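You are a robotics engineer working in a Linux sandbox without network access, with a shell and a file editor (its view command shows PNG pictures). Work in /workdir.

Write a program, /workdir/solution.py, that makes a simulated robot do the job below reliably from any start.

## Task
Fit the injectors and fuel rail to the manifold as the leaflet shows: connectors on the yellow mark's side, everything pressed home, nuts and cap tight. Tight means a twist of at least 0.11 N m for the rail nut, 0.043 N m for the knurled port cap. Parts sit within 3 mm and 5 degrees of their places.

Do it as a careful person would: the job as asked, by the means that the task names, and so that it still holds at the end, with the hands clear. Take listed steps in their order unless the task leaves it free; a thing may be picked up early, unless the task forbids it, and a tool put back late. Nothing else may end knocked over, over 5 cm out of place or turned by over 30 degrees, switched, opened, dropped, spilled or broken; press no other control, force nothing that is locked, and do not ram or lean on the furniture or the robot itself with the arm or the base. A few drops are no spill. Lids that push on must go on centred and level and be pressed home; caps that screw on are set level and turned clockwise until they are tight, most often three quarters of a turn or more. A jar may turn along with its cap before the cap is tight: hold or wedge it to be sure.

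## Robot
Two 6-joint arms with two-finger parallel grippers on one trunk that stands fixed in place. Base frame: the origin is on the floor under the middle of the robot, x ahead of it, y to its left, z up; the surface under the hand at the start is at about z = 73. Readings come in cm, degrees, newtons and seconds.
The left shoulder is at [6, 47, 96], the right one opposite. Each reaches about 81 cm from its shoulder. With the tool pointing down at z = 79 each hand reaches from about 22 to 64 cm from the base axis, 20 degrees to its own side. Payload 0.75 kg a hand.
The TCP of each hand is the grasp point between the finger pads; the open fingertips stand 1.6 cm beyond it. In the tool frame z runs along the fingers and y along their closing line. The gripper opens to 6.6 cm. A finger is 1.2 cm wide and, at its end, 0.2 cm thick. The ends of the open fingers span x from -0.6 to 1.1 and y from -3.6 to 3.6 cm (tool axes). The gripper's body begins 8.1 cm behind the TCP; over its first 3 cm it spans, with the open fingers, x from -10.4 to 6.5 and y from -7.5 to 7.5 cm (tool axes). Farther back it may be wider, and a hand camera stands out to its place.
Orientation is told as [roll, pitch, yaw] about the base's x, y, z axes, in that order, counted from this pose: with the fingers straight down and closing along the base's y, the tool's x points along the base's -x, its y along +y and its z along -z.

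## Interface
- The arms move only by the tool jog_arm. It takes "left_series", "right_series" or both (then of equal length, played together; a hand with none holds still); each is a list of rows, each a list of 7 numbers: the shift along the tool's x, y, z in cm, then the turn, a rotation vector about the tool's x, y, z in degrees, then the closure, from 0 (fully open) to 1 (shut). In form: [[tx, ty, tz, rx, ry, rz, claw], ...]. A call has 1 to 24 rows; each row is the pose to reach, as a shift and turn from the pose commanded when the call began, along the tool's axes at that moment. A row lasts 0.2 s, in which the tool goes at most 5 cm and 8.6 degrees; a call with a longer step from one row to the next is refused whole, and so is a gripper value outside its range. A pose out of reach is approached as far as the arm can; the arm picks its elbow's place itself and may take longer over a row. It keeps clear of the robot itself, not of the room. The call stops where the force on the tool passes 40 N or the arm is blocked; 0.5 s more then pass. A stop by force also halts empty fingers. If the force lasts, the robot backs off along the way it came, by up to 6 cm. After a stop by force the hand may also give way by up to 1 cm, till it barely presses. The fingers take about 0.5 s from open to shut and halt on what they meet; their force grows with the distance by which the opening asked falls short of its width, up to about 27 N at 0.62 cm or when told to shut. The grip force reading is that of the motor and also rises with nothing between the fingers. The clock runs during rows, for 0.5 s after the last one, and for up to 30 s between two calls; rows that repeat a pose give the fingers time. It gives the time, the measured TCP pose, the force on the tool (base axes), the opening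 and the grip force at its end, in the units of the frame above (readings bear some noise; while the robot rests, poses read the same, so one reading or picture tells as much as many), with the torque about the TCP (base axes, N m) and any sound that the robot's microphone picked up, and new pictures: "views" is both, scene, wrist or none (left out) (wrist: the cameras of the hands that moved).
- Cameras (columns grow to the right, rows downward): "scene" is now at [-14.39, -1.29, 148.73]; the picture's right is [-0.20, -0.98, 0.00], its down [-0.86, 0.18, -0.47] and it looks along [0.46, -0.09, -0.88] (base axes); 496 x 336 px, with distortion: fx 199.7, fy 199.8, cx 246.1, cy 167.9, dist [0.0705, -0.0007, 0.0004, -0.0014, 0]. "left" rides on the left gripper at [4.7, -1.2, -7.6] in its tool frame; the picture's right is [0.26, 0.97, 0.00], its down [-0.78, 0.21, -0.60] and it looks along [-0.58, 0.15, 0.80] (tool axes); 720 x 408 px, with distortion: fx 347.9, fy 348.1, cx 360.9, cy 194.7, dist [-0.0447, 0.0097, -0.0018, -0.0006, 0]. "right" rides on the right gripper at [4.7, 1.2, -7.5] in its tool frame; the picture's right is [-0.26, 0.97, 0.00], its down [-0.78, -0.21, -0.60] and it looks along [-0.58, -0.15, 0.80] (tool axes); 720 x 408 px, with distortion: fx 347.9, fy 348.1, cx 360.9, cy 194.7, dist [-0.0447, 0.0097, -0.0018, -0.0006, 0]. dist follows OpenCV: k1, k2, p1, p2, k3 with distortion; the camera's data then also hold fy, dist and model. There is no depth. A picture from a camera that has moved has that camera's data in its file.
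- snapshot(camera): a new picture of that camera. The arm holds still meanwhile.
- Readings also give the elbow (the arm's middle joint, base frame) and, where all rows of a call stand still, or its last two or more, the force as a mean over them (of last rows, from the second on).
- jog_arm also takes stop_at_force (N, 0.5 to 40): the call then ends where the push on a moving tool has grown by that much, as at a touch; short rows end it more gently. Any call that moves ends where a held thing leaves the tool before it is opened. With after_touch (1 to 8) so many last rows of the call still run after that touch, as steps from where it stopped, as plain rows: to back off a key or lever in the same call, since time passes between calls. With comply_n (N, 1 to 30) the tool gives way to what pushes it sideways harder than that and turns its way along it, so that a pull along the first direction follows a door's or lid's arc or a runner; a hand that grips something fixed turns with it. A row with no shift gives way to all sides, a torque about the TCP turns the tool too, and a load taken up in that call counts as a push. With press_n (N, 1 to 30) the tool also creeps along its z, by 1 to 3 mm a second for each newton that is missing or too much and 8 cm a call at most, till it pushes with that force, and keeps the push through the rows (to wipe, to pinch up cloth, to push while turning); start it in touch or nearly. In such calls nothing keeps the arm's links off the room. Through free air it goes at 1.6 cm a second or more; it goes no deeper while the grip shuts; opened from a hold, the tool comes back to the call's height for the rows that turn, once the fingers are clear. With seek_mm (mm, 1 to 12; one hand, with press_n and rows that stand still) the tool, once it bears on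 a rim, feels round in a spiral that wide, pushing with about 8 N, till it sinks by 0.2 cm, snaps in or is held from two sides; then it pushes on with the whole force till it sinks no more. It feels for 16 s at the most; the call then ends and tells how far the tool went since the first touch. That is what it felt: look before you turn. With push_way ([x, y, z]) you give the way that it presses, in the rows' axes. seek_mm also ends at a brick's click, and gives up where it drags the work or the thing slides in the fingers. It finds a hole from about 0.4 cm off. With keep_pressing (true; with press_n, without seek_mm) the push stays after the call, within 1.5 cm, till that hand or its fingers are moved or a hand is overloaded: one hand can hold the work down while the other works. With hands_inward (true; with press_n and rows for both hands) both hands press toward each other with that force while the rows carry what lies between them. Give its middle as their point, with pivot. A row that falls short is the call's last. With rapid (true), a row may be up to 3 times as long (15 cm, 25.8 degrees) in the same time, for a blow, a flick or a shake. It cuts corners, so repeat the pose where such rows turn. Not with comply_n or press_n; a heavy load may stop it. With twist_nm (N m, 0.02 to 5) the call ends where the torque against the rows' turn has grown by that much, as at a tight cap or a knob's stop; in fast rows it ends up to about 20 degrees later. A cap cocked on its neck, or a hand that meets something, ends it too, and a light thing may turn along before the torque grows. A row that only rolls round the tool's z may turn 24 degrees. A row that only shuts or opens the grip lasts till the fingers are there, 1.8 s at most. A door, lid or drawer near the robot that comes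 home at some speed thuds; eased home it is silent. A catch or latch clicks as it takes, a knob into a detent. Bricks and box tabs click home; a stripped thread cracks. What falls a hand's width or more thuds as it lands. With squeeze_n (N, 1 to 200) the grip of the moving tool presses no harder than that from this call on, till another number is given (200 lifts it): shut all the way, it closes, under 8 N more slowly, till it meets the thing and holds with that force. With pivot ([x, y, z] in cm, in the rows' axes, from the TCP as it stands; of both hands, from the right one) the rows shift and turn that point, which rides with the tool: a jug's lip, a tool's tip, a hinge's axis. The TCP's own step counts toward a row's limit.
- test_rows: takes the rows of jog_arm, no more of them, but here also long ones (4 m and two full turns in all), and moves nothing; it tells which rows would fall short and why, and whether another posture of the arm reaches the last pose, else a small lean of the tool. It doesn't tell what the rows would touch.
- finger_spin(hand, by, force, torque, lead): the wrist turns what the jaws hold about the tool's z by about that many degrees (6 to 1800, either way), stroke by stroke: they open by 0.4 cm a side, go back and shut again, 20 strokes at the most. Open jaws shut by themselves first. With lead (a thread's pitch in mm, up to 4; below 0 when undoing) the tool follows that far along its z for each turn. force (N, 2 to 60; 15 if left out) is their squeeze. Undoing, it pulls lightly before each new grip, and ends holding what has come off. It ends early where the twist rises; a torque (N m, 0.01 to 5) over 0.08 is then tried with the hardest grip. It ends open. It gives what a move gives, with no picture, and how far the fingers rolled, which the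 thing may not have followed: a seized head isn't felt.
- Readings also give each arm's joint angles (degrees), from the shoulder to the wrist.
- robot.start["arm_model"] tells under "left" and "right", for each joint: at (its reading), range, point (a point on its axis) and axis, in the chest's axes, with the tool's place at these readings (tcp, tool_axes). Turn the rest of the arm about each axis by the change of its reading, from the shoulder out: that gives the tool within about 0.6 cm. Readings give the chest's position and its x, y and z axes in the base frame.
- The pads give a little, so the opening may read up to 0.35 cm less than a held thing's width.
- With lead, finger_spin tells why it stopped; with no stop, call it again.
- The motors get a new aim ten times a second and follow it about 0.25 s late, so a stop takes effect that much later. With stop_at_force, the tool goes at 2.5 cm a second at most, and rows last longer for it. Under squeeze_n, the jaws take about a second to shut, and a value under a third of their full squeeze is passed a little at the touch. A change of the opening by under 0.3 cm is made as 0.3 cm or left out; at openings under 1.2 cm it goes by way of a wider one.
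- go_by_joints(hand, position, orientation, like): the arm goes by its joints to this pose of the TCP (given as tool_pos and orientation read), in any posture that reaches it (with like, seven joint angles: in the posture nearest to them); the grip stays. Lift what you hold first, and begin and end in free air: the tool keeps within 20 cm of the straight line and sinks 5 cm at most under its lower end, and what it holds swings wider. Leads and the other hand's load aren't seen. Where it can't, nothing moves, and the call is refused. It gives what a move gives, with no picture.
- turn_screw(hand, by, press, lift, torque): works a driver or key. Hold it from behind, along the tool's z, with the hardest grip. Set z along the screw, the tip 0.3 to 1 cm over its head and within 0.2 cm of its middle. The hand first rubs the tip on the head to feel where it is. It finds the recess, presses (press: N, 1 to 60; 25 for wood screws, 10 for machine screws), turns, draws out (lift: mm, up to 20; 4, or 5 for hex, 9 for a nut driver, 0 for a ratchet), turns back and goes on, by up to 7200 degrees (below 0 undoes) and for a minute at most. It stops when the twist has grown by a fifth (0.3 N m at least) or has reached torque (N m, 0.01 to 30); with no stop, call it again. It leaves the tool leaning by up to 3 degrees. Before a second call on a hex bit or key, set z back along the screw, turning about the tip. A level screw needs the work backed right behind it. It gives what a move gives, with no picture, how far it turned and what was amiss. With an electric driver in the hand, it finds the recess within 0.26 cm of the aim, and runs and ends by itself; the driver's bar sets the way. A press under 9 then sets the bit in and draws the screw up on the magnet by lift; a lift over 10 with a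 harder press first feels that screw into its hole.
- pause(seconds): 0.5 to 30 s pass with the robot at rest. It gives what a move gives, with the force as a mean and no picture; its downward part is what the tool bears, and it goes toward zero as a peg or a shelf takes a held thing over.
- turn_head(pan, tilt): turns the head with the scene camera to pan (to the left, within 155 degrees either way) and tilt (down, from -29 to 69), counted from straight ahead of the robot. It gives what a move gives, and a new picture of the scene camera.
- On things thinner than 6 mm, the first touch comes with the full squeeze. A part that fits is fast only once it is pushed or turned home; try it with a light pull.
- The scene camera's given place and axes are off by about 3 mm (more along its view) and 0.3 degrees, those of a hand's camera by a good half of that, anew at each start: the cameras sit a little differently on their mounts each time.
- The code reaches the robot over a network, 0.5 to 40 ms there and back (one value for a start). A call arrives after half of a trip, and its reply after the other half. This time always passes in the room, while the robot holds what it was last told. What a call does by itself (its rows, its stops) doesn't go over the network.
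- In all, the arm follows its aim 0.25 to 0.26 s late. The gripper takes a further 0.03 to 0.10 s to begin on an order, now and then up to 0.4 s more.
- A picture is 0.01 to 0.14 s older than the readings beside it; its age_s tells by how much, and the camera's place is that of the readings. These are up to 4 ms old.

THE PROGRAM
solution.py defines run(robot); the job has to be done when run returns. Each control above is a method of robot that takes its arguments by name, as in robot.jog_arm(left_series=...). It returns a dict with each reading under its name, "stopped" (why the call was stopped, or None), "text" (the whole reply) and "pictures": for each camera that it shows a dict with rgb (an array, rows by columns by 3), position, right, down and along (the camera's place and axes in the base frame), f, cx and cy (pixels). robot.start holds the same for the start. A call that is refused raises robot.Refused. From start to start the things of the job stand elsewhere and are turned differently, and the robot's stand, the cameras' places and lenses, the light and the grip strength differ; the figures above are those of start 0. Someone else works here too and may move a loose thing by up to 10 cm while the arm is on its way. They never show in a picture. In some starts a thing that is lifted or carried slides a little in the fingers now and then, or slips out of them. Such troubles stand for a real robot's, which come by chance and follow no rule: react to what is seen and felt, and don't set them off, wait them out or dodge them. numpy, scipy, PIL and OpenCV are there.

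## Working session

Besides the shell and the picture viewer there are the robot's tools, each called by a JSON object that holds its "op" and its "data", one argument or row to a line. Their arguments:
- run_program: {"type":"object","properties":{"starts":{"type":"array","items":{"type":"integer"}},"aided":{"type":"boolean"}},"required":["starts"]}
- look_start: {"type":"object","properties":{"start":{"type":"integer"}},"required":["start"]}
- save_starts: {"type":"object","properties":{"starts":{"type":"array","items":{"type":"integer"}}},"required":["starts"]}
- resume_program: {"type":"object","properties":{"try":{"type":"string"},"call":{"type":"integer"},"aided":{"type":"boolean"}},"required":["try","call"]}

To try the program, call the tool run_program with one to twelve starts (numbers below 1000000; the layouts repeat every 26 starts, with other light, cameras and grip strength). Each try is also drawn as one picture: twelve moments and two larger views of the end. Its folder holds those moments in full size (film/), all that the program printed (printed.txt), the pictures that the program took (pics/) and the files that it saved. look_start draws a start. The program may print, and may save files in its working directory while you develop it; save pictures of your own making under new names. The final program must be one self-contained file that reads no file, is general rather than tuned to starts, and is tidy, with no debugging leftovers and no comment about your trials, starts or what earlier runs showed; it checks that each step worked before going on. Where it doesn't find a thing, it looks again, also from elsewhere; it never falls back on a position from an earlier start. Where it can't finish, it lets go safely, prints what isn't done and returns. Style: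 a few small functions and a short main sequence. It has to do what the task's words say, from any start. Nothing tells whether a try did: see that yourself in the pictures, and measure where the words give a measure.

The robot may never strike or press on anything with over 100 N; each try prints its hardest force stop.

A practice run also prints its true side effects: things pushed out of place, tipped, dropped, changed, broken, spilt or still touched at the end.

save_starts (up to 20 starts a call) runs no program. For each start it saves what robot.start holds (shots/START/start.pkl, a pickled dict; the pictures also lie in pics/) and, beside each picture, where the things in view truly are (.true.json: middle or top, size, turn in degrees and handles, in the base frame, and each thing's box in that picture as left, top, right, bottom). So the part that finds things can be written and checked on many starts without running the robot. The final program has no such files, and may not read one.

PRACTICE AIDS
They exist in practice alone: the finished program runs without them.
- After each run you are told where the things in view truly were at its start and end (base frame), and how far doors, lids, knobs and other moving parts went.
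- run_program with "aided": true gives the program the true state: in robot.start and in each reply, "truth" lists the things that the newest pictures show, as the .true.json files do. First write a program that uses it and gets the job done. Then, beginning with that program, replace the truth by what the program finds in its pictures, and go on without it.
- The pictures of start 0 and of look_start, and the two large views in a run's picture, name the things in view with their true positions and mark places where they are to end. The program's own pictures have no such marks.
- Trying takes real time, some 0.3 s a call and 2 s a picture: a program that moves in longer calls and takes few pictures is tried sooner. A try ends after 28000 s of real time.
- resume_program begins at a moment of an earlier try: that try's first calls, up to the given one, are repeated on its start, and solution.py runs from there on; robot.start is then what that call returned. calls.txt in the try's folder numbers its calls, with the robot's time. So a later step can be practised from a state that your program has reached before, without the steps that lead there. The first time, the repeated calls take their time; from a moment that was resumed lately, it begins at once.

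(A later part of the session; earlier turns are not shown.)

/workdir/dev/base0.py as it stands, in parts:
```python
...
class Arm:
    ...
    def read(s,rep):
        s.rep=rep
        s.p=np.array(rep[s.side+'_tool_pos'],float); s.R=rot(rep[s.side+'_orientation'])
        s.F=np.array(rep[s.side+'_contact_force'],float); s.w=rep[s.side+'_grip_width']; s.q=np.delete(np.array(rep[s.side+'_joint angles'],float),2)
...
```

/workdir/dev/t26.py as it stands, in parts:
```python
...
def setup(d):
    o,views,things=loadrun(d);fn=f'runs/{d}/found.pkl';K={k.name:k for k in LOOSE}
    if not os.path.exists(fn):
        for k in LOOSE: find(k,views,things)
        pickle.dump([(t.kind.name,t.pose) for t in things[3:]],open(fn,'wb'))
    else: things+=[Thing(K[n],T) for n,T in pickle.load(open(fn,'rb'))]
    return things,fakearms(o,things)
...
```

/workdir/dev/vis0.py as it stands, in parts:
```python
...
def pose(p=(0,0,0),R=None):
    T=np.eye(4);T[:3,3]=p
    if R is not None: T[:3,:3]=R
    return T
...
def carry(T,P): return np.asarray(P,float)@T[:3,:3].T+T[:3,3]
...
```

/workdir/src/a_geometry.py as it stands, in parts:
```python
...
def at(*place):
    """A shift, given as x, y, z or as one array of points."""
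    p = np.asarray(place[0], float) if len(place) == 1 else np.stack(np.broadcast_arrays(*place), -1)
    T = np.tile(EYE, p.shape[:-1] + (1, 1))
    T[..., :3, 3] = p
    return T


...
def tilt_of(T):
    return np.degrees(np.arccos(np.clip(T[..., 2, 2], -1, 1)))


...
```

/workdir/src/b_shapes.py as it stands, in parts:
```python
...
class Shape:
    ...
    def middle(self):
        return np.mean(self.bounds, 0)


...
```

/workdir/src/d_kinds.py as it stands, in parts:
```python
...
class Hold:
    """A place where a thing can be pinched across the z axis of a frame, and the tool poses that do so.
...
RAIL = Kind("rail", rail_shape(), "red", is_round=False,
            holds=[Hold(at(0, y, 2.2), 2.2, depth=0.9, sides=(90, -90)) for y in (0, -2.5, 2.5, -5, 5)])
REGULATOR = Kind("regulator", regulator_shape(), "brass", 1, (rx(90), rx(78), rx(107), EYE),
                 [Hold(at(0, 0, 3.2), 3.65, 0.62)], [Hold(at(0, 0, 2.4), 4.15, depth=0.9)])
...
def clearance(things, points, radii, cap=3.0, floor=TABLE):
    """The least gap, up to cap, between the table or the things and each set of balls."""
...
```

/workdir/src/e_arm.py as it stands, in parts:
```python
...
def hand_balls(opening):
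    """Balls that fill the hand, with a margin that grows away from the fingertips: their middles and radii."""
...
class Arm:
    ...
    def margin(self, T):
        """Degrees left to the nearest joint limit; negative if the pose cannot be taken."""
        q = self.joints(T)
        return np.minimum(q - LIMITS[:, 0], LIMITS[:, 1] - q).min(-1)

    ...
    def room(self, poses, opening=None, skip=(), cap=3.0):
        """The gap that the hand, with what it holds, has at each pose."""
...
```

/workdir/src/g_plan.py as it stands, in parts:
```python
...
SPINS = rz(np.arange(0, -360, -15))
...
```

```bash
cd /workdir && cat dev/devtail.py dev/build.py dev/x3.py dev/lib.py dev/t26.py dev/t40.py dev/show.py; ls dev runs; ls runs/*/ | head -100; df -h . ; free -m
```

```text
import pickle, time, traceback, os, json
np.set_printoptions(precision=2, suppress=True, linewidth=200)
LOG, LOGGED, AIMS, CALLS, CROPS, KEEP = [], [], [], [0], [], []
def note(*a):
    if a[0] is None: return AIMS.append((CALLS[0],) + a[1:])
    a = [round(float(x), 2) if isinstance(x, (float, np.floating)) else x for x in a]
    NOTES.write(' '.join(map(str, [f"[{CALLS[0]}]", *a])) + '\n'); NOTES.flush()
NOTES = open('notes.txt', 'w')
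class Spy:
    def __init__(s, robot): s._r = robot; s.start = robot.start; s.Refused = robot.Refused
    def __getattr__(s, name):
        f = getattr(s._r, name)
        def call(**kw):
            rep = f(**kw); CALLS[0] += 1
            extra = [l for l in rep['text'].split('\n') if not l.startswith(('left_', 'right_', 'chest', 'head', 'clock', 'truth', 'taken')) and 'joints allow' not in l and 'stops so far' not in l]
            LOG.append((CALLS[0], name, kw, {k: v for k, v in rep.items() if k not in ('pictures', 'text')}, extra))
            if extra or rep.get('stopped'): note('   !', name, ' | '.join(extra).replace('the commanded pose is now the measured one', '')[:300])
            if 'truth' in rep: TRUTH[:] = rep['truth']
            return rep
        return call
TRUTH = []
def tell(name, near=None, thing=None):
    for t in TRUTH:
        if t['name'].endswith(name) and (near is None or apart(t['centre'], near) < 3.5):
            c = carry(thing.pose, thing.shape.corners) if thing else np.zeros((1, 3))
            note('   truth', t['name'][-8:], t['centre'], t['foot_top_z'], 'tilt', t['tilt'], 'yaw', t['yaw'], *(('mine', (c.min(0) + c.max(0)) / 2, tilt_of(thing.pose), yaw_of(thing.pose)) if thing else ()))
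def packviews(views):
    return [{k: v for k, v in w.__dict__.items() if k not in ('smooth', 'colours')} for w in views]
def crop(v, P, cm, items, label, size=200):
    u = v.project(np.array(P, float)[None])[0]; scale = size / 2 / (cm * v.focus[0] / apart(P, v.eye))
    M = np.array([[scale, 0, size / 2 - scale * u[0]], [0, scale, size / 2 - scale * u[1]]])
    im = cv2.warpAffine(v.rgb, M, (size, size), flags=cv2.INTER_CUBIC)
    for shape, T, blockers in items:
        for p in v.outline(shape, T, blockers)[1]:
            cv2.circle(im, tuple((16 * (M @ np.r_[p, 1])).astype(int)), 8, (255, 0, 255), -1, cv2.LINE_AA, 4)
    cv2.putText(im, f'{CALLS[0]} {label}', (2, 11), 0, 0.4, (255, 255, 0), 1, cv2.LINE_AA)
    return im
_fit_edges, SHOW = fit_edges, [False]
def fit_edges(views, shape, T, doubt, pivot=None, blockers=(), **kw):
    T0 = T; T, m = _fit_edges(views, shape, T, doubt, pivot, blockers, **kw)
    if SHOW[0]:
        size = apart(*shape.bounds); big = size > 12
        P = pivot if big and pivot is not None else carry(T, shape.middle)
        CROPS.append(crop(views[-1], P, (6 if pivot is not None else 18) if big else 0.6 * size + 0.4, [(shape, T, blockers)], f'{m:.2f}'))
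    return T, m
_snap = Arm.snap
def snap(self):
    v = _snap(self)
    if SHOW[0]:
        d = packviews([v])[0]; d.update(call=CALLS[0], tool=self.pose, mount=self.mount, width=self.width, side=self.side, grip=self.grip, held=self.held and self.held.kind.name,
                                        things=[(t.kind.name, t.pose, t.fitted) for t in self.things])
        d['rgb'] = cv2.imencode('.png', d['rgb'])[1]; d['free'] = cv2.imencode('.png', d['free'])[1]; KEEP.append(d)
    return v
Arm.snap = snap
KINDS = {k.name: k for k in LOOSE + (MANIFOLD, LEAFLET, base_plate().kind)}
def checkpoint(b, label, **extra):
    st = dict(call=CALLS[0], things=[dict(t.__dict__, kind=t.kind.name) for t in b.things], busy=b.busy and b.busy.side, extra=extra,
              arms=[dict({k: v for k, v in a.__dict__.items() if k not in ('robot', 'things', 'held', 'reply')}, held=a.held and b.things.index(a.held)) for a in b.arms])
    pickle.dump(st, open(f'ck_{CALLS[0]}.pkl', 'wb')); note('CHECKPOINT', label)
def restore(robot):
    st = pickle.load(open(open('/workdir/dev/resume.txt').read().strip(), 'rb')); CALLS[0] = st['call']
    b = Bench.__new__(Bench); b.robot = robot; b.things = []
    for d in st['things']:
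        t = Thing(KINDS[d['kind']], d['pose']); t.__dict__.update(d, kind=t.kind); b.things.append(t)
    b.arms = []
    for d in st['arms']:
        a = Arm.__new__(Arm); a.__dict__.update(d); a.robot, a.things = robot, b.things
        a.held = d['held'] and b.things[d['held']]; a.read(robot.start); b.arms.append(a)
        if a.aim.shape == (6,): a.aim = a.forward(a.aim)
    b.busy = next((a for a in b.arms if a.side == st['busy']), None)
    return b, st['extra']
def finish():
    for k in range(0, len(CROPS), 45):
        ims = CROPS[k:k + 45]; ims += [0 * ims[0]] * (-len(ims) % 9)
        cv2.imwrite(f'fits{k // 45}.jpg', np.vstack([np.hstack(ims[i:i + 9]) for i in range(0, len(ims), 9)])[..., ::-1], [1, 90])
    pickle.dump(dict(log=LOG, aims=AIMS, views=KEEP), open('out.pkl', 'wb'))
    note('cpu', time.process_time())
def run(robot):
    robot = Spy(robot)
    try:
        if robot.start['clock'] > 0:
            b, extra = restore(robot)
        else:
            b, extra = Bench(robot), {}; b.survey(); checkpoint(b, 'surveyed')
        SHOW[0] = True
        trial(b, **extra)
    except Exception:
        note(traceback.format_exc()[-1500:])
    finish()


def state(arm, label, T=None):
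    r = arm.reply
    note(label, 'at', (arm.pose - T)[:3, 3] if T is not None else arm.pose[:3, 3], 'F', np.array(r[arm.side + '_contact_force']), 'M', np.array(r[arm.side + '_wrist_torque']), 'Mz_tool', np.array(r[arm.side + '_wrist_torque']) @ arm.pose[:3, 2], 'w', arm.width)
import glob,sys
src=''.join(open(f).read() for f in sorted(glob.glob('/workdir/src/[a-y]_*.py')))
for f in sys.argv[1:]: src+=open(f).read()
open('/workdir/solution.py','w').write(src)


def tr(near):
    for t in TRUTH:
        if 'cap' in t['name'] and apart(t['centre'], near) < 4.5: return (t['foot_top_z'], t['tilt'], t['yaw'])


def trial(b, target, opening):
    arm = b.busy; thing = arm.held
    move = Move(arm, opening, None, arm.grip, target, True)
    start_thread(b, move, 1.0)
    let_go(arm, opening)
    thing.pose, thing.fitted = target, True
    checkpoint(b, "cap started")
    move, angle = plan_stroke(b, thing, thing.kind.holds[0], -120)
    arm, (home, _) = move.arm, reach_over(b, thing, move)
    turned = 0; stuck = 0; y0 = tr(thing.middle)[2]
    while stuck < 6 and turned < 3000:
        T = lifted(max(0.3 - 0.1 * turned / 360, 0), home @ move.grip)
        close_on(arm, T)
        arm.held, arm.grip = thing, move.grip
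        out = []
        for part in range(4):
            arm.swing(home[:3, 3], -30, twist_nm=0.045)
            out.append((arm.width, arm.reply[arm.side + "_wrist_torque"] @ arm.pose[:3, 2], bool(arm.reply['stopped'])))
        arm.held, stroke = None, -yaw_of(arm.pose @ inv(T)); turned += stroke
        arm.fingers(move.opening)
        arm.snap(); t = tr(thing.middle); d = (t[2] - y0 + 180) % 360 - 180; y0 = t[2]
        note('stroke', turned, stroke, d, t, *np.array(out).T)
        stuck += d > -stroke / 2
        arm.swing(home[:3, 3], stroke, 0.6)
import glob,pickle,json,sys,time
sys.path.insert(0,'/workdir/v');from mont import mont
for _f in sorted(glob.glob('/workdir/src/[a-z]_*.py')): exec(compile(open(_f).read(),_f,'exec'))
np.set_printoptions(precision=2,suppress=True,linewidth=170)
def draw(view,items,scale=2):
    im=cv2.resize(view.rgb,None,fx=scale,fy=scale,interpolation=cv2.INTER_CUBIC)
    for shape,T in items:
        _,uv,n=view.outline(shape,T)
        for p,q in zip(uv,n):
            t=q[::-1]*[1,-1]*0.5
            cv2.line(im,tuple((((p-t)+.5)*scale*16-8).astype(int)),tuple((((p+t)+.5)*scale*16-8).astype(int)),(255,0,255) ,1,cv2.LINE_AA,4)
    return im
def crop(v,P,cm=4,size=240,items=()):
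    P=np.array(P,float);u=v.project(P[None])[0];half=cm*v.focus[0]/apart(P,v.eye);scale=size/2/half
    M=np.array([[scale,0,size/2-scale*u[0]],[0,scale,size/2-scale*u[1]]])
    im=cv2.warpAffine(v.rgb,M,(size,size),flags=cv2.INTER_CUBIC)
    for shape,T in items:
        _,uv,n=v.outline(shape,T)
        for p in uv:
            cv2.circle(im,tuple((16*(M@np.r_[p,1])).astype(int)),8,(255,0,255),-1,cv2.LINE_AA,4)
    return im
def oldviews():
    out=[]
    for d in pickle.load(open('/workdir/dev/views3.pkl','rb')):
        if d['width']<6.4: continue
        v=View.__new__(View);v.rgb=d['rgb'];v.free=d['free'];v.pose=d['T'];v.dist=d['dist'];K=d['K'];v.focus=np.array([K[0,0],K[1,1]]);v.centre=K[:2,2].copy();v.run=d['run'];v.i=d['i'];out.append(v)
    return out
def note(*a): print(*[round(float(x),2) if isinstance(x,(float,np.floating)) else x for x in a])
def unpack(ds):
    out=[]
    for d in ds:
        v=View.__new__(View);v.__dict__.update(d);out.append(v)
    return out
NAMES={'tested injector':'injector','orange injector seal':'seal','rail spacer':'spacer','rail nut':'nut','red fuel rail':'rail','pressure regulator':'regulator','drilled board':'board','knurled port cap':'cap','leaflet':'leaflet'}
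def truth(s):
    out=[]
    for f in glob.glob(f'/workdir/shots/{s%26}/pics/*.true.json'):
        j=json.load(open(f))
        for t in (j if isinstance(j,list) else j['things']):
            if not any(o[0]==NAMES[t['name']] and apart(o[1],t['centre'])<0.1 for o in out): out.append((NAMES[t['name']],np.array(t['centre']),t.get('tilt',0)))
    return out
def bbc(t):
    c=carry(t.pose,t.shape.corners);return (c.min(0)+c.max(0))/2
def loadrun(d):
    o=pickle.load(open(f'/workdir/runs/{d}/out.pkl','rb'))
    K={k.name:k for k in LOOSE+(MANIFOLD,LEAFLET)}
    things=[base_plate()]+[Thing(K[n],T,True) for n,T in o['things'][1:]]
    return o,unpack(o['left']['views'])+unpack(o['right']['views']),things
def fakearms(o,things):
    arms=[]
    for side in('left','right'):
        A=Arm.__new__(Arm);A.side=side;A.sign=1 if side=='left' else -1;A.shoulder=np.array([6,47*A.sign,96.]);A.things=things
        A.errors=o[side]['errors'];A.mount=o[side]['mount'];A.held=None;A.opening=WIDE;arms.append(A)
    return arms
exec(open('/workdir/dev/lib.py').read())
import os
def setup(d):
    o,views,things=loadrun(d);fn=f'runs/{d}/found.pkl';K={k.name:k for k in LOOSE}
    if not os.path.exists(fn):
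        for k in LOOSE: find(k,views,things)
        pickle.dump([(t.kind.name,t.pose) for t in things[3:]],open(fn,'wb'))
    else: things+=[Thing(K[n],T) for n,T in pickle.load(open(fn,'rb'))]
    return things,fakearms(o,things)
if __name__=='__main__':
  only=[a for a in sys.argv[1:] if not a[0].isdigit()]
  for d in [a for a in sys.argv[1:] if a[0].isdigit()]:
    things,arms=setup(d);M=things[1].pose;R=M@at(0,0,8.8);print('==',d,M[:2,3])
    out=[];note=lambda *a:out.append(f'{a[2][0]}{a[3][0]} {a[5]:.1f}+{a[6]:.1f} p{a[8]:.0f}{"T" if a[10] else "u"}{a[12] or ""}' if a[0]=='plan' else f'S{a[1][0]}{a[2]:.1f} p{a[3]:.0f} n{a[4]}')
    G={SEAL:M@PORTS@at(0,0,3.8),INJECTOR:M@PORTS@at(0,0,3.1),SPACER:M@STUDS@at(0,0,POST_TOP),RAIL:R[None],NUT:R@STUDS@at(0,0,3.25),REGULATOR:[R@at(0,-14.3,3.3)],CAP:[R@at(0,14.3,3.7)]}
    for k,gs in G.items():
        t0=time.time();mine=sorted([t for t in things if t.kind is k],key=lambda t:t.middle[1])
        for t,g in zip(mine,gs):
            if not only or k.name in only:
              for n in range(4):
                try: m=plan(arms,t,g[None] if k is RAIL else g@SPINS,stroke=60*(k in(NUT,CAP)));Q,done=m.target,m.is_last
                except Trouble as e: out.append(f'FAIL{t.middle.round()}{t.pose[:3,2].round(1)}');break
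                t.pose=Q
                if done: break
            t.pose=g
            if k in (NUT,CAP,INJECTOR) and (not only or k.name in only):
                try: plan_stroke(type('B',(),dict(arms=arms,busy=None)),t,Hold(at(0,0,6.3),1.25) if k is INJECTOR else k.holds[0],-120)
                except Trouble: out.append('NOSTROKE')
            out.append('|')
        if not only or k.name in only: print(f'{k.name:9}',' '.join(out),round(time.time()-t0,1))
        out.clear()
exec(open('/workdir/dev/show.py').read().split("if __name__")[0])
def load_ck(path):
    st=pickle.load(open(path,'rb'))
    KINDS={k.name:k for k in LOOSE+(MANIFOLD,LEAFLET,base_plate().kind)}
    things=[]
    for d in st['things']:
        t=Thing(KINDS[d['kind']],d['pose']);t.__dict__.update(d,kind=t.kind);things.append(t)
    arms=[]
    for d in st['arms']:
        a=Arm.__new__(Arm);a.__dict__.update(d);a.things=things;a.held=d['held'] and things[d['held']];arms.append(a)
    return things,arms
if __name__=='__main__':
  o=pickle.load(open('runs/020_start0/out.pkl','rb'))
  for ck,calls in((371,range(380,390)),(474,range(472,476))):
    things,arms=load_ck(f'runs/020_start0/ck_{ck}.pkl');A=arms[0]
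    for c,name,kw,rep,extra in o['log']:
        if c in calls and name=='jog_arm':
            A.read(rep);T=A.pose
            pts,r=hand_balls(round(A.width,1));P=carry(T,pts)
            print(c,T[:3,3],'z',T[:3,2],'x',T[:3,0],'q',A.q,'F',A.force,'w',A.width,rep['stopped'])
            print('    table',(P[:,2]-r-73).min().round(2),[(t.kind.name,round(float(clearance([t],P[None],r,3,-99)[0]),2)) for t in things if clearance([t],P[None],r,3,-99)[0]<2])
            if c==475: print(np.array(kw['left_series'])[:7])
exec(open('/workdir/dev/lib.py').read())
def kept(d):
    out=[]
    for k in pickle.load(open(f'/workdir/runs/{d}/out.pkl','rb'))['views']:
        v=View.__new__(View);v.__dict__.update(k);v.rgb=cv2.imdecode(k['rgb'],1);v.free=cv2.imdecode(k['free'],0);out.append(v)
    return out
if __name__=='__main__':
    import os
    d=[x for x in os.listdir('runs') if x.startswith(sys.argv[1])][0]
    V=kept(d);print([v.call for v in V])
    want=[int(a) for a in sys.argv[2:] if a.isdigit()];full='full' in sys.argv
    ims=[]
    for v in V:
        if v.call in want or not want:
            cx=400 if v.side=='left' else 320
            im=(v.rgb if full else cv2.resize(v.rgb[20:240,cx-120:cx+120],None,fx=1.5,fy=1.5,interpolation=cv2.INTER_CUBIC)).copy()
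            cv2.putText(im,str(v.call),(2,14),0,0.5,(255,255,0),1,cv2.LINE_AA);ims.append(im)
    n=2 if full else 4
    ims+=[0*ims[0]]*(-len(ims)%n if len(ims)>n else 0)
    cv2.imwrite('v/o.jpg',np.vstack([np.hstack(ims[i:i+n]) for i in range(0,len(ims),n)])[...,::-1],[1,88])
dev:
P.pkl
P2.pkl
Tinj0.pkl
Tinj1.pkl
ba.py
base0.py
build.py
devtail.py
env.py
go.sh
inj.pkl
kin.py
lib.py
rail.pkl
reg.pkl
resume.txt
run1.py
show.py
t1.py
t10.py
t11.py
t12.py
t13.py
t14.py
t15.py
t16.py
t17.py
t18.py
t19.py
t2.py
t20.py
t21.py
t22.py
t23.py
t24.py
t25.py
t26.py
t27.py
t28.py
t29.py
t3.py
t30.py
t31.py
t32.py
t33.py
t34.py
t35.py
t36.py
t4.py
t40.py
t41.py
t42.py
t43.py
t44.py
t5.py
t6.py
t7.py
t8.py
t9.py
vis0.py
x1.py
x2.py
x3.py

runs:
002_start1
004_start0
005_start17
006_start17
006_start43
007_start0
007_start8
008_start0
009_start11
009_start13
009_start18
009_start21
009_start22
009_start4
009_start5
009_start8
010_start0
011_start0
012_start0
013_start0
014_start0
015_start0
016_start0
017_start0
018_start0
019_start0
020_start0
021_start0
022_start0
023_start0
024_start0
025_start0
026_start0
027_start0
028_start0
runs/002_start1/:
pics

runs/004_start0/:
calls.txt
film.png
log.pkl
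printed.txt
solution.py

runs/005_start17/:
calls.txt
film.png
printed.txt
solution.py

runs/006_start17/:
calls.txt
film.png
printed.txt
solution.py

runs/006_start43/:
calls.txt
film.png
printed.txt
solution.py

runs/007_start0/:
calls.txt
film.png
out.pkl
printed.txt
solution.py

runs/007_start8/:
calls.txt
film.png
out.pkl
printed.txt
solution.py

runs/008_start0/:
calls.txt
film.png
found.pkl
printed.txt
solution.py

runs/009_start11/:
calls.txt
film.png
found.pkl
printed.txt
solution.py

runs/009_start13/:
calls.txt
film.png
out.pkl
printed.txt
solution.py

runs/009_start18/:
calls.txt
film.png
found.pkl
printed.txt
solution.py

runs/009_start21/:
calls.txt
film.png
found.pkl
printed.txt
solution.py

runs/009_start22/:
calls.txt
film.png
found.pkl
printed.txt
solution.py

runs/009_start4/:
calls.txt
film.png
found.pkl
printed.txt
solution.py

runs/009_start5/:
calls.txt
film.png
found.pkl
out.pkl
printed.txt
solution.py

runs/009_start8/:
Filesystem      Size  Used Avail Use% Mounted on
/dev/vda        252G  1.7G   80G   3% /
               total        used        free      shared  buff/cache   available
Mem:            3984         225        3833          13          97        3758
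Swap:              0           0           0
```

```bash
cd /workdir && grep -l "RAIL" dev/x*.py; for f in dev/x*.py; do echo "== $f"; cat $f; done | head -200; cat shots/0/pics/*scene*.true.json | head -c 3500; ls shots
```

```text
dev/x2.py
== dev/x1.py


def trial(b):
    seal = min(b.all(SEAL), key=lambda t: apart(t.middle[:2], (36, 26)))
    b.inspect(seal)
    goal = b.manifold.pose @ PORTS[3] @ at(0, 0, 3.7)
    move = plan(b.arms, seal, goal @ SPINS)
    b.take(seal, move)
    arm = move.arm
    arm.travel(at(0, 0, 3) @ move.target @ arm.grip)
    for up in (1.2, 1.2):
        shift = b.sense(arm, goal[:3, 3])
        arm.slide(at(0, 0, up) @ shift @ move.target @ arm.grip)
        arm.settle(at(0, 0, up) @ shift @ move.target @ arm.grip)
    checkpoint(b, 'seal over port', target=shift @ move.target)
== dev/x2.py


def trial(b):
    for port in PORTS:
        fit_injector(b, port)
        checkpoint(b, 'injector')
    for stud in STUDS:
        fit_spacer(b, stud)
        checkpoint(b, 'spacer')
    seat = b.manifold.pose @ at(0, 0, RAIL_SEAT)
    move = fetch(b, RAIL, seat[None])
    checkpoint(b, 'rail in hand', grip=move.grip, opening=move.opening)
    state(move.arm, 'carrying')
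    move.arm.snap(); tell('red', None, move.arm.held)
== dev/x3.py


def tr(near):
    for t in TRUTH:
        if 'cap' in t['name'] and apart(t['centre'], near) < 4.5: return (t['foot_top_z'], t['tilt'], t['yaw'])


def trial(b, target, opening):
    arm = b.busy; thing = arm.held
    move = Move(arm, opening, None, arm.grip, target, True)
    start_thread(b, move, 1.0)
    let_go(arm, opening)
    thing.pose, thing.fitted = target, True
    checkpoint(b, "cap started")
    move, angle = plan_stroke(b, thing, thing.kind.holds[0], -120)
    arm, (home, _) = move.arm, reach_over(b, thing, move)
    turned = 0; stuck = 0; y0 = tr(thing.middle)[2]
    while stuck < 6 and turned < 3000:
        T = lifted(max(0.3 - 0.1 * turned / 360, 0), home @ move.grip)
        close_on(arm, T)
        arm.held, arm.grip = thing, move.grip
        out = []
        for part in range(4):
            arm.swing(home[:3, 3], -30, twist_nm=0.045)
            out.append((arm.width, arm.reply[arm.side + "_wrist_torque"] @ arm.pose[:3, 2], bool(arm.reply['stopped'])))
        arm.held, stroke = None, -yaw_of(arm.pose @ inv(T)); turned += stroke
        arm.fingers(move.opening)
        arm.snap(); t = tr(thing.middle); d = (t[2] - y0 + 180) % 360 - 180; y0 = t[2]
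        note('stroke', turned, stroke, d, t, *np.array(out).T)
        stuck += d > -stroke / 2
        arm.swing(home[:3, 3], stroke, 0.6)
{"time_s": 0.0, "things": [{"name": "orange injector seal", "centre": [60.0, 28.0, 73.5], "size": [1.9, 1.9, 1.1], "yaw": 131.0, "tilt": 0, "foot_top_z": [73.0, 74.1]}, {"name": "orange injector seal", "centre": [43.3, 33.1, 73.5], "size": [1.9, 1.9, 1.1], "yaw": -151.0, "tilt": 0, "foot_top_z": [73.0, 74.1]}, {"name": "orange injector seal", "centre": [33.9, 38.0, 73.5], "size": [1.9, 1.9, 1.1], "yaw": 87.0, "tilt": 0, "foot_top_z": [73.0, 74.1], "box": [126, 166, 133, 171]}, {"name": "orange injector seal", "centre": [36.5, 25.8, 73.5], "size": [1.9, 1.9, 1.1], "yaw": 62.0, "tilt": 0, "foot_top_z": [73.0, 74.1], "box": [157, 156, 163, 161]}, {"name": "rail spacer", "centre": [39.1, 0.3, 74.2], "size": [1.8, 1.8, 2.5], "yaw": 111.0, "tilt": 0, "foot_top_z": [73.0, 75.5], "box": [216, 140, 221, 147]}, {"name": "rail spacer", "centre": [54.2, -47.1, 74.2], "size": [1.8, 1.8, 2.5], "yaw": -170.0, "tilt": 0, "foot_top_z": [73.0, 75.5], "box": [305, 100, 310, 106]}, {"name": "red fuel rail", "centre": [31.6, -6.9, 75.3], "size": [33.4, 6.5, 4.7], "yaw": -91.0, "tilt": 0, "foot_top_z": [73.0, 77.7], "box": [198, 143, 277, 166]}, {"name": "tested injector", "centre": [55.3, 13.2, 74.1], "size": [1.7, 3.7, 7.0], "yaw": 17.0, "tilt": 98, "foot_top_z": [72.7, 75.5], "box": [182, 115, 193, 125]}, {"name": "tested injector", "centre": [33.8, 16.5, 73.9], "size": [1.7, 3.7, 7.0], "yaw": 26.0, "tilt": 90, "foot_top_z": [73.0, 74.7], "box": [174, 153, 187, 166]}, {"name": "tested injector", "centre": [67.5, 31.4, 73.9], "size": [1.7, 3.7, 7.0], "yaw": 122.0, "tilt": 90, "foot_top_z": [73.0, 74.7], "box": [139, 104, 153, 112]}, {"name": "tested injector",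 "centre": [62.7, 41.2, 73.9], "size": [1.7, 3.7, 7.0], "yaw": -62.0, "tilt": 90, "foot_top_z": [73.0, 74.7], "box": [119, 111, 133, 120]}, {"name": "rail nut", "centre": [60.4, -26.1, 73.5], "size": [1.4, 1.6, 1.0], "yaw": -149.0, "tilt": 0, "foot_top_z": [73.0, 74.0]}, {"name": "rail nut", "centre": [49.3, -28.5, 73.5], "size": [1.4, 1.6, 1.0], "yaw": 35.0, "tilt": 0, "foot_top_z": [73.0, 74.0]}, {"name": "pressure regulator", "centre": [48.0, 16.7, 75.0], "size": [4.1, 4.1, 5.2], "yaw": 168.0, "tilt": 107, "foot_top_z": [71.7, 78.3], "box": [174, 128, 185, 137]}, {"name": "knurled port cap", "centre": [39.8, -15.3, 73.8], "size": [1.6, 1.6, 1.5], "yaw": 169.0, "tilt": 0, "foot_top_z": [73.0, 74.5]}, {"name": "drilled board", "centre": [53.0, 27.5, 74.2], "size": [24.4, 5.2, 2.4], "yaw": -90.0, "tilt": 0, "foot_top_z": [73.0, 75.4], "box": [125, 118, 184, 139]}]}0
1
10
11
12
13
14
15
16
17
18
19
2
20
21
22
23
24
25
3
4
5
6
7
8
9
```

View /workdir/start0/pics/000_right.png

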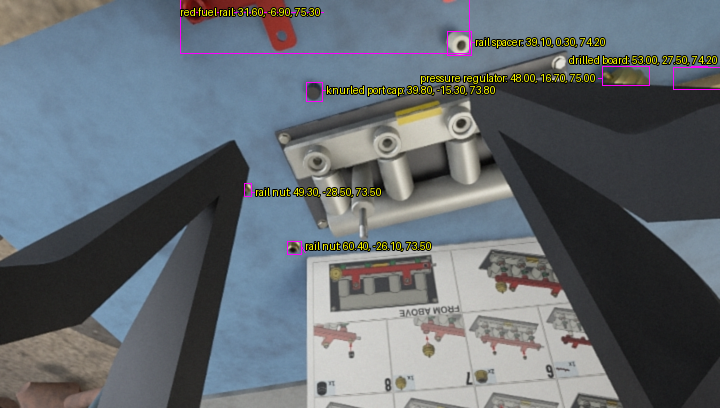

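```bash
cd /workdir && cat dev/t41.py dev/t42.py | head -70; ls -la runs/02[0-8]*/out.pkl; grep -h stroke runs/028_start0/notes.txt | tail -8; grep -h "stroke" runs/026_start0/notes.txt | tail -8 | cut -c1-220
```

```text
exec(open('/workdir/dev/t40.py').read().split("\nif __name__=='__main__':\n  o=")[0])
V={v.call:v for v in kept('022_start0')}
ims=[]
for c in (353,362,380,382,460,477,552,621):
    v=V[c];T=v.tool@inv(v.grip)
    P=carry(T,(-1,0,5))
    ims.append(crop(v,P,3.2,320,[(INJECTOR.shape,T)]))
cv2.imwrite('v/o.jpg',np.vstack([np.hstack(ims[:4]),np.hstack(ims[4:])])[...,::-1],[1,90])
exec(open('/workdir/dev/t40.py').read().split("\nif __name__=='__main__':\n  o=")[0])
V=kept('022_start0');o=pickle.load(open('runs/022_start0/out.pkl','rb'))
TR={c:rep['truth'] for c,name,kw,rep,ex in o['log'] if name=='snapshot' and 'truth' in rep}
def shape(ch,dims=(2.8,0.72,0.56),z=3.92,ang=20):
    s = Shape(0.15)
    s.cylinder("grey", 0.43, 0, 1.75, rims=(0,))
    s.cylinder("grey", 0.83, 1.75, 3.1, rims=(0,))
    s.cylinder("glossy", 0.84, 3.1, 5.25)
    s.cylinder("glossy", 0.52, 5.25, 6.85, rims=())
    s.cylinder("glossy", 0.42, 6.85, 7.0, rims=(1,),flanks=False)
    s.cylinder("blue", 0.66, 6.24, 6.52)
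    L,W,H=dims;F=at(0,0,z)@ry(ang)
    if ch==0: s.box("green", (-L,-W,-H), (-0.42,W,H), F)
    else:
        s.box("green", (-L+ch,-W+ch,-H), (-0.42,W-ch,H), F)
        s.box("green", (-L+ch,-W,-H+ch), (-0.42,W,H-ch), F)
        s.box("green", (-L,-W+ch,-H+ch), (-0.42,W-ch,H-ch), F)
    return s
cases=[]
for v in V:
    M=[T for n,T,f in v.things if n=='manifold'][0]
    for t in TR.get(v.call,[]):
        if 'tested' in t['name'] and t['foot_top_z'][0]>76 and t['foot_top_z'][0]<76.6:
            k=np.argmin([abs(p[1,3]+M[1,3]-t['centre'][1]) for p in PORTS]);seat=M@PORTS[k]@at(0,0,t['foot_top_z'][0]-73)
            v.pose=v.tool@v.mount
            P=carry(seat,(0,0,4))
            if apart(v.eye,P)<19 and v.sees(carry(seat@rz(t['yaw']+90),[(-2.3,0,5)])).all(): cases.append((v,M,seat,(t['yaw']+90+180)%360-180))
print(len(cases))
def est(s,v,M,seat,yaw,d0,doubt=(0.5,0.5,4,0.06,0.06,0.1)):
    M2,_=fit_edges([v],MANIFOLD.shape,M,(0.3,0.15),seat[:3,3]);S=M2@inv(M)@seat
    T,m=fit_edges([v],s,S@rz(yaw+d0),doubt,carry(S,(0,0,4)))
    return (yaw_of(inv(S)@T)-yaw+180)%360-180,m
if __name__=='__main__':
  print([(c[0].call,round(c[0].width,1)) for c in cases])
  for name,s in (('old',INJECTOR.shape),('ch0',shape(0)),('ch.1',shape(0.1)),('ch.15',shape(0.15)),('ch.2',shape(0.2))):
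    R=np.array([[est(s,*c,d) for d in (-3,3)] for c in cases])
    print(name,'mean',R[...,0].mean().round(2),'sd',R[...,0].std().round(2),'spread',np.abs(R[:,0,0]-R[:,1,0]).mean().round(2),'match',R[...,1].mean().round(3));print(R[...,0].mean(1).round(1))
-rw-r--r-- 1 agent agent 31031017 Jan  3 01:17 runs/020_start0/out.pkl
-rw-r--r-- 1 agent agent  5045967 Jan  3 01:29 runs/021_start0/out.pkl
-rw-r--r-- 1 agent agent  7702755 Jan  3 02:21 runs/023_start0/out.pkl
-rw-r--r-- 1 agent agent  2491614 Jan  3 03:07 runs/024_start0/out.pkl
-rw-r--r-- 1 agent agent 11612977 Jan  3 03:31 runs/025_start0/out.pkl
-rw-r--r-- 1 agent agent 25681648 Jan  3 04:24 runs/027_start0/out.pkl
-rw-r--r-- 1 agent agent  9516001 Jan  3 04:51 runs/028_start0/out.pkl
[1545] stroke 957.07 119.57 -119.0 ([85.6, 87.1], 0, -12.0) [1.5 1.5 1.5 1.5] [-0.05 -0.01 -0.07 -0.04] [0. 0. 0. 0.]
[1555] stroke 1076.94 119.87 -119.0 ([85.5, 87.0], 0, -131.0) [1.51 1.51 1.51 1.51] [-0.04 -0.05  0.02 -0.1 ] [0. 0. 0. 0.]
[1567] stroke 1099.51 22.57 -2.0 ([85.5, 87.0], 0, -133.0) [1.51 1.51 1.5  1.5 ] [0.08 0.09 0.1  0.13] [1. 1. 1. 1.]
[1581] stroke 1122.18 22.67 0.0 ([85.5, 87.0], 0, -133.0) [1.51 1.51 1.5  1.5 ] [0.14 0.08 0.06 0.08] [1. 1. 1. 1.]
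[1592] stroke 1145.55 23.37 0.0 ([85.5, 87.0], 0, -133.0) [1.5  1.51 1.5  1.5 ] [0.13 0.09 0.13 0.12] [1. 1. 1. 1.]
[1606] stroke 1165.12 19.57 -1.0 ([85.5, 87.0], 0, -134.0) [1.5  1.51 1.51 1.5 ] [0.12 0.11 0.09 0.11] [1. 1. 1. 1.]
[1616] stroke 1185.99 20.87 1.0 ([85.5, 87.0], 0, -133.0) [1.5  1.51 1.5  1.5 ] [0.14 0.13 0.09 0.08] [1. 1. 1. 1.]
[1626] stroke 1208.96 22.97 -1.0 ([85.5, 87.0], 0, -134.0) [1.5  1.51 1.5  1.5 ] [0.1  0.08 0.14 0.11] [1. 1. 1. 1.]
[1280] stroke 2673.28 1.39 1.34 -0.18 [0.18 0.35 0.03] 
[1288] stroke 2728.21 1.38 1.34 -0.17 [ 0.05  0.05 -0.05]  the torque grew by the amount asked; the commande
[1300] stroke 2846.46 1.38 1.34 -0.24 [ 0.09 -0.07  0.12] 
[1312] stroke 2964.5 1.38 0.0 0.07 [ 0.77  1.27 -0.45]  the held thing left the tool; the commanded pose 
[1320] stroke 2964.86 1.36 1.38 -0.1 [0.01 0.01 0.03] the torque grew by the amount asked; the commanded
[1449] stroke left 0.11 0.0 8
[1459] stroke 17.42 0.66 0.7 0.09 [ 0.1  -0.02 -0.19] the torque grew by the amount asked; the commanded
[1471] stroke 41.24 0.66 0.66 0.06 [ 0.11  0.14 -0.17] the torque grew by the amount asked; the commanded
```

```bash
cd /workdir && cat > dev/t45.py <<'E'
exec(open('/workdir/dev/t26.py').read().split("if __name__")[0])
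things,arms=setup('009_start5');M=things[1].pose;R=M@at(0,0,8.8)
for t in things: print(t.kind.name,t.middle.round(1),round(float(tilt_of(t.pose))),t.pose[:3,2].round(1))
rail=[t for t in things if t.kind is RAIL][0]
reg=[t for t in things if t.kind is REGULATOR][0]
A=arms[0]
for h in (*REGULATOR.holds,*REGULATOR.spare_holds):
    P=(reg.pose@SPINS)[:,None]@h.grips;P=P.reshape(-1,4,4);P=P[P[:,2,2]<-.5]
    m=np.min([A.margin(P),A.margin(at(0,0,3)@P),A.margin(P@at(0,0,-5))],0)
    P=P[m>0];m=m[m>0];r=A.room(P,h.width+1)
    for k in np.argsort(-r)[:5]:
        pts,rad=hand_balls(round(h.width+1,1));Q=carry(P[k],pts)
        print(P[k,:3,2].round(2),P[k,2,0]>0,m[k].round(1),r[k].round(2),'table',(Q[:,2]-rad-73).min().round(2),[(t.kind.name,round(float(clearance([t],Q[None],rad,3,-99)[0]),2)) for t in things if clearance([t],Q[None],rad,3,-99)[0]<.5])
print('rail')
rail.pose=R
for z,dep in((2.2,.9),(2.4,.6)):
  for y in(0,2,3,4,5):
    h=Hold(at(0,y,z),2.2,depth=dep,sides=(90,-90));P=R@h.grips
    m=np.min([A.margin(P),A.margin(at(0,0,3)@P),A.margin(P@at(0,0,-5))],0)
    r=A.room(P,3.2)
    print(z,y,[(round(float(180-tilt_of(P[k]))),'T' if P[k,2,0]>0 else 'u',round(float(m[k]),1),round(float(r[k]),2)) for k in np.flatnonzero((m>-3)&(P[:,2,2]<-.55))])
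E
python3 dev/t45.py
```

```text
base [-6.   0.  78.2] 0 [0. 0. 1.]
manifold [61.   0.3 79.6] 0 [0. 0. 1.]
leaflet [82.9  4.4 86.2] 0 [ 0. -0.  1.]
rail [ 43.5 -17.6  75.3] 0 [0. 0. 1.]
regulator [68.5 18.5 74.9] 90 [-1.  0. -0.]
board [63.7 32.9 74.1] 0 [-0.  0.  1.]
injector [57.3 29.  73.8] 90 [ 0.9 -0.3  0. ]
injector [46.8 17.  73.9] 90 [ 0.6 -0.8  0. ]
injector [46.3 31.1 73.8] 90 [ 0. -1. -0.]
injector [44.9 40.6 73.8] 89 [0.5 0.9 0. ]
seal [72.6 31.2 73.4] 0 [-0. -0.  1.]
seal [42.9 24.  73.5] 0 [ 0. -0.  1.]
seal [52.  34.8 73.6] 0 [-0.  0.  1.]
seal [54.9 41.  73.5] 0 [-0.  0.  1.]
spacer [ 72.5 -21.7  74.2] 0 [-0.  0.  1.]
spacer [ 50.7 -41.9  74.1] 0 [ 0. -0.  1.]
nut [ 63.  -22.8  73.5] 0 [0. 0. 1.]
nut [61.5 22.5 73.6] 125 [ 0.2  0.8 -0.6]
cap [ 68.1 -23.9  73.8] 7 [-0.1  0.   1. ]
[ 0.5   0.   -0.86] False 1.1 0.23 table 1.36 [('manifold', 0.23), ('regulator', 0.31), ('board', 0.26)]
[ 0.61  0.   -0.79] False 5.0 0.1 table 1.33 [('manifold', 0.14), ('regulator', 0.31), ('board', 0.1)]
[ 0.5   0.   -0.86] True 2.4 0.01 table 1.35 [('manifold', 0.01), ('regulator', 0.31), ('board', 0.08)]
[ 0.38 -0.24 -0.89] False 2.0 -0.12 table 0.77 [('regulator', 0.31), ('board', -0.12)]
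[ 0.5  -0.22 -0.84] False 6.6 -0.35 table 0.77 [('regulator', 0.31), ('board', -0.35)]
[ 0.5  -0.22 -0.84] False 3.6 -0.12 table 0.27 [('board', -0.12)]
[ 0.5  -0.22 -0.84] True 4.5 -0.38 table 0.27 [('board', -0.38)]
[ 0.61 -0.2  -0.77] False 5.9 -0.46 table 0.28 [('board', -0.46)]
[ 0.61  0.   -0.79] False 2.0 -0.51 table 0.91 [('manifold', -0.51), ('board', 0.3)]
[ 0.38 -0.46 -0.8 ] False 1.7 -0.56 table -0.29 [('board', -0.56)]
rail
2.2 0 [(45, 'u', 0.4, -0.15), (45, 'T', 0.8, -1.93), (53, 'u', 3.0, -1.01), (53, 'T', 2.9, -1.97)]
2.2 2 [(38, 'u', 1.4, -0.19), (38, 'T', 2.1, -0.81), (45, 'u', 5.1, -0.87), (45, 'T', 5.2, -1.93), (53, 'u', 6.4, -1.22), (53, 'T', 6.1, -1.96)]
2.2 3 [(38, 'u', 4.1, -0.45), (38, 'T', 4.6, -0.47), (45, 'u', 6.9, -0.99), (45, 'T', 6.9, -1.42), (53, 'u', 7.8, -1.18), (53, 'T', 7.5, -1.43)]
2.2 4 [(30, 'T', 1.6, -0.19), (38, 'u', 6.3, -0.24), (38, 'T', 6.6, -0.5), (45, 'u', 8.5, -0.53), (45, 'T', 8.4, -0.95), (53, 'u', 9.1, -1.05), (53, 'T', 8.8, -1.42)]
2.2 5 [(30, 'u', 4.2, -0.42), (30, 'T', 5.0, -0.62), (38, 'u', 8.1, -0.67), (38, 'T', 8.4, -0.89), (45, 'u', 9.9, -0.93), (45, 'T', 9.8, -0.93), (53, 'u', 10.3, -0.9), (53, 'T', 10.0, -1.28)]
2.4 0 [(45, 'u', 1.3, 0.06), (45, 'T', 1.7, -1.74), (53, 'u', 3.8, -0.92), (53, 'T', 3.7, -1.97)]
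2.4 2 [(38, 'u', 2.1, 0.1), (38, 'T', 2.9, -0.59), (45, 'u', 5.8, -0.64), (45, 'T', 5.9, -1.7), (53, 'u', 7.1, -1.22), (53, 'T', 6.9, -1.9)]
2.4 3 [(38, 'u', 4.8, -0.03), (38, 'T', 5.3, -0.05), (45, 'u', 7.6, -0.61), (45, 'T', 7.6, -1.13), (53, 'u', 8.5, -1.06), (53, 'T', 8.2, -1.23)]
2.4 4 [(30, 'u', -2.8, 0.47), (30, 'T', 1.8, 0.1), (38, 'u', 6.9, 0.02), (38, 'T', 7.3, -0.3), (45, 'u', 9.1, -0.37), (45, 'T', 9.1, -0.7), (53, 'u', 9.8, -0.84), (53, 'T', 9.5, -1.1)]
2.4 5 [(30, 'u', 4.8, -0.14), (30, 'T', 5.6, -0.39), (38, 'u', 8.8, -0.3), (38, 'T', 9.0, -0.5), (45, 'u', 10.5, -0.51), (45, 'T', 10.5, -0.76), (53, 'u', 11.0, -0.81), (53, 'T', 10.6, -1.01)]
```

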